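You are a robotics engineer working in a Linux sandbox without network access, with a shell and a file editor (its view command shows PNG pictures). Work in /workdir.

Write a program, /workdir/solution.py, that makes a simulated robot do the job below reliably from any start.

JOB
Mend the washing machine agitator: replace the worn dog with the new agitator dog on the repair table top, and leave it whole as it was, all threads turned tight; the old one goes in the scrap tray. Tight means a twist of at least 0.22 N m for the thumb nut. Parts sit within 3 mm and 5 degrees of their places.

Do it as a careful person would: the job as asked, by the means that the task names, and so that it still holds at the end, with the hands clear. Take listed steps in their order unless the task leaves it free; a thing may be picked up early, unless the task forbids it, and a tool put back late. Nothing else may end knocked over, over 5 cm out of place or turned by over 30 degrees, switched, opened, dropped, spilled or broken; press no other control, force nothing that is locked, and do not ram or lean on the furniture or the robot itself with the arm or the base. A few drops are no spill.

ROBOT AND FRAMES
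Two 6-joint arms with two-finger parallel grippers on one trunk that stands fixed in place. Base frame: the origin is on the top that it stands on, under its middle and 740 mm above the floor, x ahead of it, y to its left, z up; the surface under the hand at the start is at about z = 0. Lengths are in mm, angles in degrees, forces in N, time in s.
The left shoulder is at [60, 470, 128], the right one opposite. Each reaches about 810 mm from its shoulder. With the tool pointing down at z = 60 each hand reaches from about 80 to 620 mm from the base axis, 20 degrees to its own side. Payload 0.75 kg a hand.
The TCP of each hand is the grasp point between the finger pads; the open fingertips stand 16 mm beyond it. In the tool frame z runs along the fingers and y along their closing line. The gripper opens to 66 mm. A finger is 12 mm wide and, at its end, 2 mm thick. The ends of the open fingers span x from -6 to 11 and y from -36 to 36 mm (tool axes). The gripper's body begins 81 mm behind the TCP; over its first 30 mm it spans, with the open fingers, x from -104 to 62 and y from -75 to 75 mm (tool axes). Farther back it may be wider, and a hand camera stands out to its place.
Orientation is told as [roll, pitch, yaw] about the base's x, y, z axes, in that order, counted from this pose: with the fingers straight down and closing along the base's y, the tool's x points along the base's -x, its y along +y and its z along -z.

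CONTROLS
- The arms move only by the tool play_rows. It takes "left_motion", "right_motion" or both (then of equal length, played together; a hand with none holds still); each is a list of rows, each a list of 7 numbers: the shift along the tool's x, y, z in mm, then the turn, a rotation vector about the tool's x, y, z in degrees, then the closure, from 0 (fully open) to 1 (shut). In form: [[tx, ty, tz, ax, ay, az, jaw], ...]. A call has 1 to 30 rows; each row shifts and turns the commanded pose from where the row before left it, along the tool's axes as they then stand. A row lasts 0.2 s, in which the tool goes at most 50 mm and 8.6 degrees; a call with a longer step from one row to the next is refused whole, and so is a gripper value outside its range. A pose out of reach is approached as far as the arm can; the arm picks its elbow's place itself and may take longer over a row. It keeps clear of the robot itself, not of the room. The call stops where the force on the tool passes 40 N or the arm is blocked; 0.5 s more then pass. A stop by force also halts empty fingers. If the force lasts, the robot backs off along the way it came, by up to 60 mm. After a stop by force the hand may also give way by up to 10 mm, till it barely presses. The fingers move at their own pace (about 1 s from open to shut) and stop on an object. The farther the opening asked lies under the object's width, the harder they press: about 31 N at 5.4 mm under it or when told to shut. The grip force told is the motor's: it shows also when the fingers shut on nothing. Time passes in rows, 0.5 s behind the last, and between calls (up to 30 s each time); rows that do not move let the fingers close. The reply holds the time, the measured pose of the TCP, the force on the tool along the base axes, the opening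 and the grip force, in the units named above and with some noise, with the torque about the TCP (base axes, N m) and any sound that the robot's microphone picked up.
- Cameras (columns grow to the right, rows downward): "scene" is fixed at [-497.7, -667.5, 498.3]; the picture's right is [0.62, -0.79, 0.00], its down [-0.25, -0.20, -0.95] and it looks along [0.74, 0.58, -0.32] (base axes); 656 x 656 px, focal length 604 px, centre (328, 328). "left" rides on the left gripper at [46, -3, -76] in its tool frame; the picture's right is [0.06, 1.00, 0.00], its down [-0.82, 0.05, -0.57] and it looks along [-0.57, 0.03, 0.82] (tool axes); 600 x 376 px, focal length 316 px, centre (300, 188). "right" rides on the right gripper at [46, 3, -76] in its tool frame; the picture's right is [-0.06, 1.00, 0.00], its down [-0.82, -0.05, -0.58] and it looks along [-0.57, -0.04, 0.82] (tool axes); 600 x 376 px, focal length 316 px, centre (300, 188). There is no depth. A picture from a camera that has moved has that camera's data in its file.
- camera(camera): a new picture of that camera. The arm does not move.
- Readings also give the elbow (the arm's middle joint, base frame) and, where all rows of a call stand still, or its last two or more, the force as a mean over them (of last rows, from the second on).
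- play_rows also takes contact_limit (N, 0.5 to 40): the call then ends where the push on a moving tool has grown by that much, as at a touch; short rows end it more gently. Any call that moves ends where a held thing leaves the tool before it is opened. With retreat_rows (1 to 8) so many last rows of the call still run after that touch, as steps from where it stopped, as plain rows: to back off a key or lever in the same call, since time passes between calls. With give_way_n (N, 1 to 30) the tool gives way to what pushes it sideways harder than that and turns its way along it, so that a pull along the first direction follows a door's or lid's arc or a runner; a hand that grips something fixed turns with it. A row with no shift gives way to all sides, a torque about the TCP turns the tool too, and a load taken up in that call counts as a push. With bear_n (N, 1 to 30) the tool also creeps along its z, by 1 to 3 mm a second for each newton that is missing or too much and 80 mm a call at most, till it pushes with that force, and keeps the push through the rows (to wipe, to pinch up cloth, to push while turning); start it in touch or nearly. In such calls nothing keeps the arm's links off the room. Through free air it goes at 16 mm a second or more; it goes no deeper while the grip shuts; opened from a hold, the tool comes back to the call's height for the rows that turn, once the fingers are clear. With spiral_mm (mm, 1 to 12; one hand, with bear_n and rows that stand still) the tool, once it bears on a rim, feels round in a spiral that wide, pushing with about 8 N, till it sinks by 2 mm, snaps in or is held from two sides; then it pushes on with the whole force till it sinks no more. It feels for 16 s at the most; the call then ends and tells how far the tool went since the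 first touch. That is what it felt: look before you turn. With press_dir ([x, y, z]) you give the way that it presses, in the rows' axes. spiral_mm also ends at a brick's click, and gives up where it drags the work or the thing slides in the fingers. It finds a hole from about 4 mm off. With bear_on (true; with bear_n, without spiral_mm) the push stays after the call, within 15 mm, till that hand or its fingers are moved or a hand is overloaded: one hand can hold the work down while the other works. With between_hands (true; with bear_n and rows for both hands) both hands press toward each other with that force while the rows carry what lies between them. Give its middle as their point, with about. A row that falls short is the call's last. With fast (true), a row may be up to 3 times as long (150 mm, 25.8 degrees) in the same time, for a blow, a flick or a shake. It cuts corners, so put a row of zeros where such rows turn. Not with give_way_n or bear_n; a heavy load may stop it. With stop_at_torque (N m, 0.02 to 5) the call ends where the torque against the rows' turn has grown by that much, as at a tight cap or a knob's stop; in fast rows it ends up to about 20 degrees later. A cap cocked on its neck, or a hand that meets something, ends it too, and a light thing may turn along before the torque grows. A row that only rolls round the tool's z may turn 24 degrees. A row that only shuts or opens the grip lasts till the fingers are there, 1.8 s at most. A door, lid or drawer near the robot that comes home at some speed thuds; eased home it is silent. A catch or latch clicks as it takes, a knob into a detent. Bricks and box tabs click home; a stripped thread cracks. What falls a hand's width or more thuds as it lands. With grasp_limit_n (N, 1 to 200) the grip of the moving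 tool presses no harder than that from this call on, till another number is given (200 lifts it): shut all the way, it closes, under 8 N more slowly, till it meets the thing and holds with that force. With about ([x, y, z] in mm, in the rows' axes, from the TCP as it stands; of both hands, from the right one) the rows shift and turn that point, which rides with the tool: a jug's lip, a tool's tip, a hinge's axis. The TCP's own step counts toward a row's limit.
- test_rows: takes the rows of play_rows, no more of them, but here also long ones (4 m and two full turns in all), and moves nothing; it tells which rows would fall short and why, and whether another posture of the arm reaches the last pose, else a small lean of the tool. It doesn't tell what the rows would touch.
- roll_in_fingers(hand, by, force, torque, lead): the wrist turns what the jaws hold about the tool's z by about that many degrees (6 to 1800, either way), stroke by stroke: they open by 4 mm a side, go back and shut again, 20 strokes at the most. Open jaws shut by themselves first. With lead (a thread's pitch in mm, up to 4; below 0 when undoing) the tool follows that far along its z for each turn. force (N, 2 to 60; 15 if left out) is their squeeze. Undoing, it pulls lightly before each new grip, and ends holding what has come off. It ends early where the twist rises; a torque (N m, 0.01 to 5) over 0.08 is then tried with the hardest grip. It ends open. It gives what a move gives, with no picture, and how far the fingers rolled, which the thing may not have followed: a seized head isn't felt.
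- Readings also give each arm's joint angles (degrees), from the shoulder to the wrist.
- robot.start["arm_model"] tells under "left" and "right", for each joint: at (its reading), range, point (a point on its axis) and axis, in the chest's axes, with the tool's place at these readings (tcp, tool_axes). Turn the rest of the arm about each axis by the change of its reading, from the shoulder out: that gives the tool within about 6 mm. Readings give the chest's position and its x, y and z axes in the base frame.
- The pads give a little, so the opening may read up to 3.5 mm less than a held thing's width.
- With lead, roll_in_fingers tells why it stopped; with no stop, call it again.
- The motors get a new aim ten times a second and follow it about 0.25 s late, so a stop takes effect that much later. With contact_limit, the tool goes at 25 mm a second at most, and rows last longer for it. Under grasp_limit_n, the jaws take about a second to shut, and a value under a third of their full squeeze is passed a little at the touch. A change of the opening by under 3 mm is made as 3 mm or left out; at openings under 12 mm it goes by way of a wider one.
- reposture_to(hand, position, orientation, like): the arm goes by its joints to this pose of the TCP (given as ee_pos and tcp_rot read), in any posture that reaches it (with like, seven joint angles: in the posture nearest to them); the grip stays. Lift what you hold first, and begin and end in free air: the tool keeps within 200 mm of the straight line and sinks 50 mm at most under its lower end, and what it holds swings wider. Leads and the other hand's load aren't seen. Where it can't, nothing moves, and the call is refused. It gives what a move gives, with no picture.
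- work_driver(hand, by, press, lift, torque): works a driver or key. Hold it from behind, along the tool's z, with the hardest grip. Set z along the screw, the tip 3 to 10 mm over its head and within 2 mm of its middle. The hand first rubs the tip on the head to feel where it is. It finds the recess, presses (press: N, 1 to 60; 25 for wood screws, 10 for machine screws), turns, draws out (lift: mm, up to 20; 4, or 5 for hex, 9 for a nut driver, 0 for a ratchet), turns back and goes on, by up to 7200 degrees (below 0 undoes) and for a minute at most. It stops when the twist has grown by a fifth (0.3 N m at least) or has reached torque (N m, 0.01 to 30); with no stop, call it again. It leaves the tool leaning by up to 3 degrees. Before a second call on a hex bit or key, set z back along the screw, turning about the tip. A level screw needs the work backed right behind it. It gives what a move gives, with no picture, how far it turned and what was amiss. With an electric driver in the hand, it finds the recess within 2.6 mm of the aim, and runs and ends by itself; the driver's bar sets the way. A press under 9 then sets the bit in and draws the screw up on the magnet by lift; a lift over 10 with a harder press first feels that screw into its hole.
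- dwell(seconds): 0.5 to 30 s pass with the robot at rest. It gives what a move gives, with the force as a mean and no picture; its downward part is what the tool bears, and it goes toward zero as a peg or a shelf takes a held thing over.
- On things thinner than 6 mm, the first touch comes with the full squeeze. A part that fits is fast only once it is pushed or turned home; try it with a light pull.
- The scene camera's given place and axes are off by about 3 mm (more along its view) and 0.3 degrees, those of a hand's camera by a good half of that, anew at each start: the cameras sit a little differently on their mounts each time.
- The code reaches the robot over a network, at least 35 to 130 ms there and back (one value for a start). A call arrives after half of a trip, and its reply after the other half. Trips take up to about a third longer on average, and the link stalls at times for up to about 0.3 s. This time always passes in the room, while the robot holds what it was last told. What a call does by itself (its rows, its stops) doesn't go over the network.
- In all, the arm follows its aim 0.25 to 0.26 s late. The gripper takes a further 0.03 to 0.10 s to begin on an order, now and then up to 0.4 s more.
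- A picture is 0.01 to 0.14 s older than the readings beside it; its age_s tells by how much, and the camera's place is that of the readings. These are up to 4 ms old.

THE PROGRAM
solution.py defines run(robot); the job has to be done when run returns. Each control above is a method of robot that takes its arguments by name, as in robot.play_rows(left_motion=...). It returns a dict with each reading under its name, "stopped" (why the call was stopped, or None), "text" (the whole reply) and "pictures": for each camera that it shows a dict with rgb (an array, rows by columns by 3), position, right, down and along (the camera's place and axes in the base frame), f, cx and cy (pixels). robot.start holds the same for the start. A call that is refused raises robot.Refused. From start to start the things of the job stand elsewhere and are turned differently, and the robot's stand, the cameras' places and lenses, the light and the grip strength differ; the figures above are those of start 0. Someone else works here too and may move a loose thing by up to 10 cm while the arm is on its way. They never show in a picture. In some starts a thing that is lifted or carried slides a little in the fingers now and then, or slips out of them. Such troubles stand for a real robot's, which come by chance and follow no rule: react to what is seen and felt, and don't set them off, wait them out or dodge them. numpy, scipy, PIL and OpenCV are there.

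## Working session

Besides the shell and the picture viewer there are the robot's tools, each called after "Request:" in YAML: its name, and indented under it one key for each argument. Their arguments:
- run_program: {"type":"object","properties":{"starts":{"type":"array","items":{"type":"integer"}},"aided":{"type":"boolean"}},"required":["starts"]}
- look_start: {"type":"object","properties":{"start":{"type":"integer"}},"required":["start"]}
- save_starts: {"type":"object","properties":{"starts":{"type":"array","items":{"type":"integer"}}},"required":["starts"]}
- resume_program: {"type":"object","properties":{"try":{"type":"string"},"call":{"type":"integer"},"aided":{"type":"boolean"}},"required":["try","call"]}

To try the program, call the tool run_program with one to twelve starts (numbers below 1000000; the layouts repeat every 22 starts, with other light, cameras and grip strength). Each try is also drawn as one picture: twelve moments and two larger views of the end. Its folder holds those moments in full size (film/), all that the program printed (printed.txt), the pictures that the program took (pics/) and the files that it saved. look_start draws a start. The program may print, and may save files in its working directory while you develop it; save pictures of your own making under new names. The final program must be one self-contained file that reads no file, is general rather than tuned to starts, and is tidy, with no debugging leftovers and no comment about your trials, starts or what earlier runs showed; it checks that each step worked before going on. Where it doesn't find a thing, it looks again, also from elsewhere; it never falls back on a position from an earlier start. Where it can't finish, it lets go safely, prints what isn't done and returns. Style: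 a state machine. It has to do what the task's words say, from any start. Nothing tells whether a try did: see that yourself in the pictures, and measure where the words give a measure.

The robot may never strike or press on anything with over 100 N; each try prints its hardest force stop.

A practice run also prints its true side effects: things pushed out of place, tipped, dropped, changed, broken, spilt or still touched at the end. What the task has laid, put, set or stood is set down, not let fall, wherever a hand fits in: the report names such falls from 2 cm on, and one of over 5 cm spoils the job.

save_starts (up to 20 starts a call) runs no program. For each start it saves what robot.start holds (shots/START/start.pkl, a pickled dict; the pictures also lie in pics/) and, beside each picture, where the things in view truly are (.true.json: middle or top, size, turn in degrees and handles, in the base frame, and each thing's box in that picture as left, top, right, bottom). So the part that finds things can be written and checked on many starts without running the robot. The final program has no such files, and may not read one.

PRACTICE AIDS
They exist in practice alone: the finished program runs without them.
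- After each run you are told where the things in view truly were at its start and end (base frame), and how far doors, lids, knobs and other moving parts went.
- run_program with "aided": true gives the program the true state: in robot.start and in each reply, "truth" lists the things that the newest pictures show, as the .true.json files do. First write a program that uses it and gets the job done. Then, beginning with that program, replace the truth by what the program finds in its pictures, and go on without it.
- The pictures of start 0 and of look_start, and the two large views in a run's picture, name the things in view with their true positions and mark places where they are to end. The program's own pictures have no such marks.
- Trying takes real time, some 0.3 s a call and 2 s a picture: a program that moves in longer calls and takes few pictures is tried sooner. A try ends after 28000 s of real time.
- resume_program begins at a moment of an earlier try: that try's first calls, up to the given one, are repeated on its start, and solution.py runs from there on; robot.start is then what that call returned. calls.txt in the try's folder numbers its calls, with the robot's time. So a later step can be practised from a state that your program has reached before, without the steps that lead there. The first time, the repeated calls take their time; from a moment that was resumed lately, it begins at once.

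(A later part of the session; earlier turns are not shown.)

```bash
cd /workdir && ls -la . tools tmp runs | head -120 && cat tools/kin3.py
```

```text
.:
total 44
drwxr-xr-x  8 agent agent 4096 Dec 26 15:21 .
drwxr-xr-x 22 root  root  4096 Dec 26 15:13 ..
drwxr-xr-x  2 agent agent 4096 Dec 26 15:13 pics
drwxr-xr-x 27 agent agent 4096 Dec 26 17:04 runs
drwxr-xr-x 24 agent agent 4096 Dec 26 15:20 shots
-rw-r--r--  1 agent agent 8649 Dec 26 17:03 solution.py
drwxr-xr-x  3 agent agent 4096 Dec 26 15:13 start0
drwxr-xr-x  2 agent agent 4096 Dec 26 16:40 tmp
drwxr-xr-x  2 agent agent 4096 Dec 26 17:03 tools

runs:
total 108
drwxr-xr-x 27 agent agent 4096 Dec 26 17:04 .
drwxr-xr-x  8 agent agent 4096 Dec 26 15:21 ..
drwxr-xr-x  4 agent agent 4096 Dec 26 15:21 003_start0
drwxr-xr-x  4 agent agent 4096 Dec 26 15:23 004_start0
drwxr-xr-x  4 agent agent 4096 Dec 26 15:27 005_start0
drwxr-xr-x  4 agent agent 4096 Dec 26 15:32 006_start0
drwxr-xr-x  4 agent agent 4096 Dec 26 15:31 006_start16
drwxr-xr-x  4 agent agent 4096 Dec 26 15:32 006_start7
drwxr-xr-x  4 agent agent 4096 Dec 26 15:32 006_start9
drwxr-xr-x  4 agent agent 4096 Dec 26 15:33 007_start21
drwxr-xr-x  4 agent agent 4096 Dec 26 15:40 008_start0
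drwxr-xr-x  4 agent agent 4096 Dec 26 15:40 008_start10
drwxr-xr-x  4 agent agent 4096 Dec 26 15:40 008_start15
drwxr-xr-x  4 agent agent 4096 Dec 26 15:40 008_start7
drwxr-xr-x  4 agent agent 4096 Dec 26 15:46 009_start0
drwxr-xr-x  4 agent agent 4096 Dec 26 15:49 010_start0
drwxr-xr-x  4 agent agent 4096 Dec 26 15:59 011_start0
drwxr-xr-x  4 agent agent 4096 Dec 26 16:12 012_start0
drwxr-xr-x  4 agent agent 4096 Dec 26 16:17 013_start0
drwxr-xr-x  4 agent agent 4096 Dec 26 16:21 014_start0
drwxr-xr-x  4 agent agent 4096 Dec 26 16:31 015_start0
drwxr-xr-x  4 agent agent 4096 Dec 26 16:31 015_start18
drwxr-xr-x  4 agent agent 4096 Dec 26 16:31 015_start9
drwxr-xr-x  4 agent agent 4096 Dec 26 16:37 016_start0
drwxr-xr-x  4 agent agent 4096 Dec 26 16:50 017_start0
drwxr-xr-x  4 agent agent 4096 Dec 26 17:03 018_start0
drwxr-xr-x  4 agent agent 4096 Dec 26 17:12 019_start0

tmp:
total 15308
drwxr-xr-x 2 agent agent    4096 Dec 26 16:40 .
drwxr-xr-x 8 agent agent    4096 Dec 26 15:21 ..
-rw-r--r-- 1 agent agent 1610421 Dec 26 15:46 a.png
-rw-r--r-- 1 agent agent 1630723 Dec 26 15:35 b.png
-rw-r--r-- 1 agent agent  422571 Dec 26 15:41 cal.pkl
-rw-r--r-- 1 agent agent  407728 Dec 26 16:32 id.pkl
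-rw-r--r-- 1 agent agent    1699 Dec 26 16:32 id.py
-rw-r--r-- 1 agent agent     251 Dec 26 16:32 id2.py
-rw-r--r-- 1 agent agent    1051 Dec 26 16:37 id3.py
-rw-r--r-- 1 agent agent    1472 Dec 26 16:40 id4.py
-rw-r--r-- 1 agent agent 2977111 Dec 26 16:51 m.png
-rw-r--r-- 1 agent agent 4553879 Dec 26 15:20 m0.png
-rw-r--r-- 1 agent agent 3831579 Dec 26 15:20 m1.png
-rw-r--r-- 1 agent agent  183243 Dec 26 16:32 m2.png
-rw-r--r-- 1 agent agent    1949 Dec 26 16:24 maps.py
-rw-r--r-- 1 agent agent     277 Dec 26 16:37 q.py
-rw-r--r-- 1 agent agent     277 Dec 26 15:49 q2.py
-rw-r--r-- 1 agent agent     316 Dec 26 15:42 tq.py

tools:
total 132
drwxr-xr-x 2 agent agent 4096 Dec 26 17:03 .
drwxr-xr-x 8 agent agent 4096 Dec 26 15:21 ..
-rw-r--r-- 1 agent agent 5239 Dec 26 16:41 arm3.py
-rw-r--r-- 1 agent agent  840 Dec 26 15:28 crop.py
-rw-r--r-- 1 agent agent  674 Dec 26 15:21 e1.py
-rw-r--r-- 1 agent agent 1285 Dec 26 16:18 e10.py
-rw-r--r-- 1 agent agent 1813 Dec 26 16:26 e11.py
-rw-r--r-- 1 agent agent 1680 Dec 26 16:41 e12.py
-rw-r--r-- 1 agent agent 2234 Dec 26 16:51 e13.py
-rw-r--r-- 1 agent agent  904 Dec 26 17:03 e14.py
-rw-r--r-- 1 agent agent 1295 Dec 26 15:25 e2.py
-rw-r--r-- 1 agent agent 1272 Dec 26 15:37 e3.py
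-rw-r--r-- 1 agent agent  851 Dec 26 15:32 e4.py
-rw-r--r-- 1 agent agent  865 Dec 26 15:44 e5.py
-rw-r--r-- 1 agent agent  975 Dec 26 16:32 e6.py
-rw-r--r-- 1 agent agent  504 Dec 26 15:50 e7.py
-rw-r--r-- 1 agent agent  988 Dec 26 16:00 e8.py
-rw-r--r-- 1 agent agent 1444 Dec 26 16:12 e9.py
-rw-r--r-- 1 agent agent 4803 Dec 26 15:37 fit1.py
-rw-r--r-- 1 agent agent 2506 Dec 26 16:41 kin3.py
-rw-r--r-- 1 agent agent 2361 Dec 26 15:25 lib0.py
-rw-r--r-- 1 agent agent 4584 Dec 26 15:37 lib1.py
-rw-r--r-- 1 agent agent 6702 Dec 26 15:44 lib2.py
-rw-r--r-- 1 agent agent 7745 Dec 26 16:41 lib3.py
-rw-r--r-- 1 agent agent  716 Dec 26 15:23 mont.py
-rw-r--r-- 1 agent agent 1149 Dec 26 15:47 plot.py
-rw-r--r-- 1 agent agent 1474 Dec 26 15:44 s0.py
-rw-r--r-- 1 agent agent 2456 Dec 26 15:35 vis1.py
import numpy as np, cv2
from scipy.spatial.transform import Rotation
UPPER, FORE, HAND = np.array([59.5, 0, 300]), 300., 199.7
DOWN = np.diag([-1., 1, -1, 1])
def turn(axis, angle):
    a = np.radians(angle); i, j = (axis+1) % 3, (axis+2) % 3
    T = np.zeros(np.shape(a)+(4, 4)); T[..., axis, axis] = T[..., 3, 3] = 1
    T[..., i, i] = T[..., j, j] = np.cos(a); T[..., j, i] = np.sin(a); T[..., i, j] = -np.sin(a)
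    return T
def shift(x=0., y=0., z=0.):
    p = np.stack(np.broadcast_arrays(x, y, z), -1)
    T = np.zeros(p.shape[:-1]+(4, 4))+np.eye(4); T[..., :3, 3] = p
    return T
def twist(v):
    T = shift(*v[:3]); T[:3, :3] = cv2.Rodrigues(np.radians(v[3:]))[0]; return T
def untwist(T): return np.r_[T[:3, 3], Rotation.from_matrix(T[:3, :3]).as_rotvec(degrees=True)]
inv = np.linalg.inv
def carry(T, P): return np.asarray(P)@np.swapaxes(T[..., :3, :3], -1, -2)+(T[..., None, :3, 3] if T.ndim > 2 else T[:3, 3])
def links(q):
    q = np.moveaxis(np.asarray(q), -1, 0)
    elbow = turn(2, q[0])@turn(1, q[1])@shift(*UPPER)@turn(1, q[2])
    wrist = elbow@shift(z=FORE)@turn(2, q[3])@turn(1, q[4])
    return elbow, wrist, wrist@turn(2, q[5])@shift(z=HAND)
def joints(T):
    w = T[..., :3, 3]-HAND*T[..., :3, 2]; up = np.linalg.norm(UPPER); d = np.linalg.norm(w, axis=-1)
    with np.errstate(invalid='ignore'):
        line = np.arctan2(np.hypot(w[..., 0], w[..., 1]), w[..., 2])
        q1 = np.degrees(np.arctan2(w[..., 1], w[..., 0]))
        q2 = np.degrees(line-np.arccos((up**2+d**2-FORE**2)/(2*up*d))-np.arctan2(UPPER[0], UPPER[2]))
        q23 = np.degrees(line+np.arccos((FORE**2+d**2-up**2)/(2*FORE*d)))
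        R = turn(1, -q23)@turn(2, -q1)@T
        return np.stack([q1, q2, q23-q2, *np.degrees([np.arctan2(R[..., 1, 2], R[..., 0, 2]), np.arccos(np.clip(R[..., 2, 2], -1, 1)), np.arctan2(R[..., 2, 1], -R[..., 2, 0])])], -1)
def weight(q):
    elbow, wrist, tool = links(q); e, w = elbow[..., :3, 3], wrist[..., :3, 3]; c = (tool@[-8, 0, -105, 1])[..., :3]
    hand = 0.7*(c-w)+0.12*47*wrist[..., :3, 2]
    fore = hand+1.32*(w-e)
    whole = fore+2.14*e
    moment = lambda axis, arm: -9.81e-3*(axis[..., 0]*arm[..., 1]-axis[..., 1]*arm[..., 0])
    return np.stack([0*e[..., 0], moment(elbow[..., :3, 1], whole), moment(elbow[..., :3, 1], fore), moment(elbow[..., :3, 2], hand), moment(wrist[..., :3, 1], hand), moment(tool[..., :3, 2], hand)], -1)
def reading(r, side):
    a = r[side+'_tcp_rot']; return shift(*r[side+'_ee_pos'])@turn(2, a[2])@turn(1, a[1])@turn(0, a[0])@DOWN
```

```bash
cd /workdir && cat tools/arm3.py && cat tools/e14.py
```

```text
import pickle
np.set_printoptions(precision=2, suppress=True, linewidth=170)
OUT = open('out.txt', 'w') if __name__ not in ('lib3',) else None
LOG = []
def log(*a): print(*a, file=OUT, flush=True)
def save(): pickle.dump(LOG, open('log.pkl', 'wb'))
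def show(r, names=None):
    for o in r.get('truth', []):
        if names is None or any(n in o['name'] for n in names): log('   ', *[f'{v}' for k, v in o.items() if k != 'box'])
def truth(r, name):
    for o in r.get('truth', []):
        if o['name'] == name: return o
def down(p, yaw, lean=0.): return shift(*p)@turn(2, yaw)@turn(1, lean)@DOWN
def angles(T): return Rotation.from_matrix((T@DOWN)[:3, :3]).as_euler('xyz', degrees=True)
SAG = np.array([0, -0.145, -0.12, -0.85, -0.1, 0])
FLEX = np.array([0, 0, 0, -0.3, -0.28, -3.0])
BAND, BAND_LOAD = np.array([0.3, 0.02, 0.4, 0.12, 0.07, 0.29]), np.array([0, 0.088, 0, 0, 0, 0])
class Arm:
    def __init__(s, robot, side, off=np.zeros(6)):
        s.robot, s.side = robot, side
        s.base = shift(60, 470 if side == 'left' else -470, 128); s.offset = np.array(off, float)
        s.note(robot.start); s.resync(); s.jaw = 1-s.gap/66 if robot.start[side+'_gripper_force'] < 3 else 1.
        s.jaw = float(np.clip(s.jaw, 0, 1))
    def note(s, r):
        s.r = r; s.q = joints(inv(s.base)@reading(r, s.side)); s.T = s.tool(s.q)
        s.force = np.array(r[s.side+'_force']); s.gap = r[s.side+'_finger_gap']
    def tool(s, q): return s.base@links(q+s.offset+FLEX*weight(q))[2]
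    def solve(s, T):
        q = joints(inv(s.base)@T)-s.offset
        return q-FLEX*weight(q)
    def resync(s):
        s.command = links(s.q+SAG*weight(s.q))[2]; s.trim = np.zeros(6); s.bias = np.zeros(6); s.way = np.zeros(6)
    def send(s, targets, quiet=False, **k):
        rows = []
        for T in targets:
            rows.append([*np.round(untwist(inv(s.command)@T), 4).tolist(), s.jaw]); s.command = T
        for i in range(0, len(rows), 30):
            r = s.robot.play_rows(**{s.side+'_motion': rows[i:i+30]}, **k); s.note(r)
            if r['stopped']: s.resync(); break
        return r
    def run(s, Q, relax=True, learn=True, quiet=False, **k):
        Q = np.array(Q); last = s.q.copy(); way = np.zeros(6); ways = []
        for q in Q:
            moved = np.abs(q-last) > 0.03
            way = np.where(moved, np.sign(q-last), way); last = np.where(moved, q, last); ways.append(way)
        W = weight(Q); span = np.abs(Q[-1]-s.q)
        s.trim = s.bias+(s.trim-s.bias)*np.exp(-span/1.5)
        rest = Q+SAG*W+s.trim; C = rest+np.array(ways)*(BAND+BAND_LOAD*np.abs(W))
        C = np.vstack([C, C[-1], C[-1], rest[-1]]) if relax else C
        r = s.send(links(C)[2], **k); miss = s.q-Q[-1]
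        if learn and not r['stopped']:
            s.trim = s.trim-miss*np.where(way != 0, 0.8, 0.5)
            s.bias = s.bias+(s.trim-s.bias)*0.3*(span > 1)
        if not quiet: s.say(r, 'err', (s.T-s.tool(Q[-1]))[:3, 3], 'dq', miss)
        return r
    def say(s, r, *a):
        log(f"t={r['t']}", s.T[:3, 3].round(1), angles(s.T).round(1), *a, 'F', s.force, r[s.side+'_torque'], 'gap', s.gap, r[s.side+'_gripper_force'], r['stopped'] or '')
        extra = [l for l in r['text'].split('\n') if not l.startswith(('t:', 'left_', 'right_', 'chest', 'left joints', 'right joints'))]
        if extra: log('   >>', extra)
    def line(s, G, step=25.):
        d = G[:3, 3]-s.T[:3, 3]; rv = untwist(inv(s.T)@G)*[0, 0, 0, 1, 1, 1]
        n = int(max(np.linalg.norm(d)/step, np.linalg.norm(rv)/6))+1
        Q = s.solve(np.array([shift(*(d*t))@s.T@twist(rv*t) for t in np.arange(1, n+1)/n]))
        assert np.isfinite(Q).all() and np.abs(Q[:, 0]).max() < 76 and Q[:, 4].max() < 125, Q
        return Q
    def go(s, G, step=25., **k): return s.run(s.line(G, step), **k)
    def swing(s, G, **k):
        q = s.solve(G); n = int(np.abs(q-s.q).sum()/6)+1
        return s.run(s.q+(q-s.q)*np.arange(1, n+1)[:, None]/n, **k)
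    def settle(s, G, tol=0.35, n=12):
        scale = np.array([tol, tol, 0.9, 0.6, 0.6, 0.7])
        def error(q):
            T = s.tool(q); return np.r_[(T-G)[:3, 3], untwist(T@inv(G))[3:]]/scale
        for i in range(n):
            e = error(s.q)
            if np.hypot(e[0], e[1]) < 1 and np.abs(e).max() < 1: break
            Jm = np.array([error(s.q+d*0.1)-e for d in np.eye(6)]).T/0.1
            for use in ([3, 4], [3, 4, 5], [1, 3, 4], [2, 3, 4], [0, 3, 4, 5], [1, 2, 3, 4], range(6)):
                dq = np.zeros(6); dq[use] = -np.linalg.lstsq(Jm[:, use], e)[0]
                if np.abs(e+Jm@dq).max() < 0.8: break
            s.run([s.q+dq], quiet=True)
        s.say(s.r, 'settled', i, error(s.q)*scale)
    def grip(s, gap, **k):
        s.jaw = float(np.clip(1-gap/66, 0, 1)); r = s.send([s.command], **k); s.say(r, 'grip'); return r
    def dwell(s, t=1.):
        r = s.robot.dwell(seconds=t); s.note(r); s.say(r, 'dwell'); return r
    def look(s, tag='', cam=None):
        r = s.robot.camera(camera=cam or s.side)
        LOG.append(dict(side=s.side, cam=cam or s.side, tag=tag, T=s.T, q=s.q, gap=s.gap, pic=r['pictures'][cam or s.side], truth=r.get('truth')))
        return r
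OFF = [1.04, 0.21, 0.28, -0.89, -1.25, -1.68]
def run(robot):
    try: main(robot)
    finally: save()
def spin(h, by, dz=0., step=20, **k):
    n = int(np.ceil(abs(by)/step)); r = h.send([h.command@shift(z=dz*i/n)@turn(2, by*i/n) for i in range(1, n+1)], **k); h.say(r, 'spin', round(h.q[5], 1)); return r
def main(robot):
    h = Arm(robot, 'right', OFF); A = np.array([214.3, -102.2, 0.])
    h.grip(46); r = h.look(); show(r, ['nut', 'ret', 'base'])
    z = truth(r, 'thumb nut')['foot_top_z'][0]+20
    for i in range(9):
        spin(h, -150-h.q[5]); G = down([*A[:2], z], angles(h.T)[2]); h.go(G); h.settle(G, 0.6, 3)
        h.grip(0); h.go(shift(0, 0, -1.2)@h.T, relax=False, learn=False)
        r = spin(h, 300, 1.0, 12, stop_at_torque=0.15); st = r['stopped']
        r = h.look(); show(r, ['nut', 'ret', 'base']); z = truth(r, 'thumb nut')['foot_top_z'][0]+20
        if st: break
        h.grip(46)
    for i in range(10):
        spin(h, 1.)
    r = h.look(); show(r, ['nut', 'ret', 'base'])
```

```bash
cd /workdir && cat tools/vis1.py && cat tools/fit1.py
```

```text
import numpy as np, cv2, pickle, json
from scipy.ndimage import map_coordinates
from lib1 import *
class View:
    def __init__(s, pic):
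        s.rgb = pic['rgb']; s.f = pic['f']; s.c = np.array([pic['cx'], pic['cy']])-0.5
        u, _, vt = np.linalg.svd(np.array([pic['right'], pic['down'], pic['along']]).T)
        s.T = pose(pic['position'], u@vt)
        s.img = cv2.GaussianBlur(np.sqrt(s.rgb.astype(np.float32)+4)*16, (0, 0), 0.6)
        s.dark = cv2.dilate((cv2.GaussianBlur(s.rgb, (0, 0), 1).max(2) < 0).astype('uint8'), np.ones((5, 5)))
    def proj(s, Pc): return Pc[..., :2]/Pc[..., 2:]*s.f + s.c
    def sample(s, uv):
        uv = uv.astype(np.float32)
        return cv2.remap(s.img, uv[..., 0], uv[..., 1], cv2.INTER_CUBIC, borderMode=cv2.BORDER_REPLICATE)
def loadpic(path):
    from PIL import Image
    d = json.load(open(path[:-4]+'.json')); d['rgb'] = np.asarray(Image.open(path).convert('RGB')); return d
def tf(T, P): return P@T[:3, :3].T + T[:3, 3]
def inv(T): return pose(-T[:3, :3].T@T[:3, 3], T[:3, :3].T)
def hidden(P, C, rings, eps=0.4):
    D = C-P; h = np.zeros(len(P), bool)
    dz = np.where(np.abs(D[:, 2]) < 1e-6, 1e-6, D[:, 2])
    tm = -(P[:, :2]*D[:, :2]).sum(1)/np.maximum((D[:, :2]**2).sum(1), 1e-9)
    for ri, ro, z0, z1 in rings:
        a, b = (z0+eps-P[:, 2])/dz, (z1-eps-P[:, 2])/dz
        lo, hi = np.clip(np.minimum(a, b), 0, 1), np.clip(np.maximum(a, b), 0, 1)
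        rr = lambda t: np.hypot(P[:, 0]+t*D[:, 0], P[:, 1]+t*D[:, 1])
        h |= (hi > lo) & (rr(np.clip(tm, lo, hi)) < ro-eps) & (np.maximum(rr(lo), rr(hi)) > ri+eps)
    return h
def circle(r, z, n=None):
    n = n or int(max(24, r*2.5)); a = np.arange(n)*2*np.pi/n
    return np.c_[r*np.cos(a), r*np.sin(a), np.full(n, z)], np.c_[-np.sin(a), np.cos(a), np.zeros(n)]
def overlay(v, items, sc=3, box=None):
    im = cv2.resize(v.rgb, None, fx=sc, fy=sc, interpolation=cv2.INTER_CUBIC)
    for uv, col in items:
        for p in uv:
            if np.abs(p).max() < 5000: cv2.circle(im, tuple(np.round(((p+0.5)*sc-0.5)*16).astype(int)), 16, col, -1, cv2.LINE_AA, 4)
    if v.rgb.shape[0] == 376: im = im[::-1, ::-1]
    if box: im = im[box[1]*sc:box[3]*sc, box[0]*sc:box[2]*sc]
    return np.ascontiguousarray(im)
def write(path, im): cv2.imwrite(path, im[..., ::-1])
def grid(ims, cols):
    ims = list(ims)
    while len(ims) % cols: ims.append(ims[0]*0)
    return np.vstack([np.hstack(ims[i:i+cols]) for i in range(0, len(ims), cols)])
from vis1 import *
from scipy.optimize import least_squares
def finger_mask(v):
    g = cv2.GaussianBlur(v.rgb, (0, 0), 1).astype(int)
    m = ((g.max(2) < 62) & (g.max(2)-g.min(2) < 22)).astype('uint8')
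    m = cv2.morphologyEx(m, cv2.MORPH_OPEN, np.ones((7, 7)))
    n, lab = cv2.connectedComponents(m)
    keep = set(lab[-1]) | set(lab[:, 0]) | set(lab[:, -1]); keep.discard(0)
    return cv2.dilate(np.isin(lab, list(keep)).astype('uint8'), np.ones((9, 9)))
def samples(circles, rings, C):
    """circles: (r,z,pol,mode) ; returns angle, id"""
    A, I = [], []
    for i, (r, z, pol, mode) in enumerate(circles):
        P, _ = circle(r, z); a = np.arctan2(P[:, 1], P[:, 0])
        face = (P[:, :2]*(C[:2]-P[:, :2])).sum(1) > 0
        ok = ~hidden(P, C, rings)
        if mode == 'far': ok &= ~face
        if mode == 'near': ok &= face
        A.append(a[ok]); I.append(np.full(ok.sum(), i))
    return np.concatenate(A), np.concatenate(I)
def pts(G, a, i): return np.c_[G[i, 0]*np.cos(a), G[i, 0]*np.sin(a), G[i, 1]]
def measure(v, Tco, circles, rings, w, thr=2.5):
    G = np.array([c[:2] for c in circles], float); pol = np.array([c[2] for c in circles])
    a, i = samples(circles, rings, inv(Tco)[:3, 3])
    uv = v.proj(tf(Tco, pts(G, a, i))); t = v.proj(tf(Tco, pts(G, a+0.01, i)))-uv
    t /= np.linalg.norm(t, axis=1)[:, None]; n = np.c_[t[:, 1], -t[:, 0]]
    o = v.proj(tf(Tco, pts(G+[0.5, 0], a, i)))-uv; n *= np.sign((n*o).sum(1))[:, None]
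    H, W = v.rgb.shape[:2]
    ok = (uv[:, 0] > 4) & (uv[:, 0] < W-5) & (uv[:, 1] > 4) & (uv[:, 1] < H-5)
    if not hasattr(v, 'fm'): v.fm = finger_mask(v)
    ok[ok] &= v.fm[uv[ok, 1].astype(int), uv[ok, 0].astype(int)] == 0
    a, i, uv, n, t = a[ok], i[ok], uv[ok], n[ok], t[ok]
    s = np.arange(-w-1.5, w+1.51, 0.5)
    prof = sum(v.sample(uv[:, None]+n[:, None]*s[None, :, None]+k*t[:, None]) for k in (-1, 0, 1))/3
    g = prof[:, 2:]-prof[:, :-2]; s = s[1:-1]
    mag = np.linalg.norm(g, axis=2)/np.sqrt(3)
    from scipy.ndimage import gaussian_filter1d
    gs = gaussian_filter1d(g, 2, axis=1)
    p = pol[i][:, None]; chroma = -(gs[..., 2]-gs[..., 0]); lum = -g.mean(2)
    sel = np.where(p == 0, mag, np.where(np.abs(p) == 1, np.sign(p)*lum, 2*np.sign(p)*chroma))
    sc = np.sqrt(lum**2+0.3*(mag**2-lum**2).clip(0))
    pk = (sc[:, 1:-1] >= sc[:, :-2]) & (sc[:, 1:-1] > sc[:, 2:])
    val = np.where(pk, np.minimum(sel, sc)[:, 1:-1], 0)*np.exp(-0.5*(s[1:-1]/w)**2)
    k = val.argmax(1)+1; ar = np.arange(len(k))
    y0, y1, y2 = sc[ar, k-1], sc[ar, k], sc[ar, k+1]
    d = s[k]+0.5*0.5*(y0-y2)/np.minimum(y0-2*y1+y2, -1e-6)
    ok = val.max(1) > thr
    return a[ok], i[ok], (uv+n*d[:, None])[ok], n[ok]
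def move(Tco, x):
    R = rot([x[3], x[4], 0]); c = np.array([0, 0, 150.])
    return Tco@pose(x[:3]+c-R@c, R)
def fit(v, Tco, circles, rings, ws=(16, 12, 8, 5, 3, 2, 1.5)):
    G = np.array([c[:2] for c in circles], float)
    for w in ws:
        a, i, uv, n = measure(v, Tco, circles, rings, w)
        P = pts(G, a, i)
        f = lambda x: np.r_[((v.proj(tf(move(Tco, x), P))-uv)*n).sum(1), x*[.02, .02, .02, .1, .1]*w/4]
        r = least_squares(f, np.zeros(5), loss='cauchy', f_scale=max(0.3, w/6)); Tco = move(Tco, r.x)
    return Tco, (a, i, uv, n), r.fun[:-5]
def geometry(views, Ts, circles, rings, fixed, w=1.5):
    G0 = np.array([c[:2] for c in circles], float)
    M = [measure(v, T, circles, rings, w) for v, T in zip(views, Ts)]
    free = np.ones(G0.shape, bool)
    for f in fixed: free[f] = False
    nf = free.sum(); x = np.zeros(nf+5*len(views))
    def res(k, g, xp):
        G = G0.copy(); G[free] += g; a, i, uv, n = M[k]
        return ((views[k].proj(tf(move(Ts[k], xp), pts(G, a, i)))-uv)*n).sum(1)
    for it in range(8):
        H = np.eye(len(x))*0.05; b = -0.05*x; allr = []
        for k in range(len(views)):
            idx = np.r_[np.arange(nf), nf+5*k+np.arange(5)]; y = x[idx]; r0 = res(k, y[:nf], y[nf:])
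            Jm = np.array([(res(k, (y+e*1e-3)[:nf], (y+e*1e-3)[nf:])-r0)/1e-3 for e in np.eye(len(y))]).T
            wt = 1/(1+(r0/0.3)**2); H[np.ix_(idx, idx)] += Jm.T@(Jm*wt[:, None]); b[idx] -= Jm.T@(r0*wt); allr.append(r0)
        x += np.linalg.solve(H, b)
    G = G0.copy(); G[free] += x[:nf]
    ids = np.concatenate([m[1] for m in M]); allr = np.concatenate(allr)
    st = [(int((ids == i).sum()), float(np.median(np.abs(allr[ids == i]))) if (ids == i).any() else 0) for i in range(len(circles))]
    return [(g[0], g[1], *c[2:]) for g, c in zip(G, circles)], [move(T, x[nf+5*k:nf+5*k+5]) for k, T in enumerate(Ts)], st
def draw(v, Tco, circles, rings, sc=2, box=(150, 0, 450, 376)):
    G = np.array([c[:2] for c in circles], float); a, i = samples(circles, rings, inv(Tco)[:3, 3])
    return overlay(v, [(v.proj(tf(Tco, pts(G, a, i)))[::2], (255, 0, 255))], sc, box)
```

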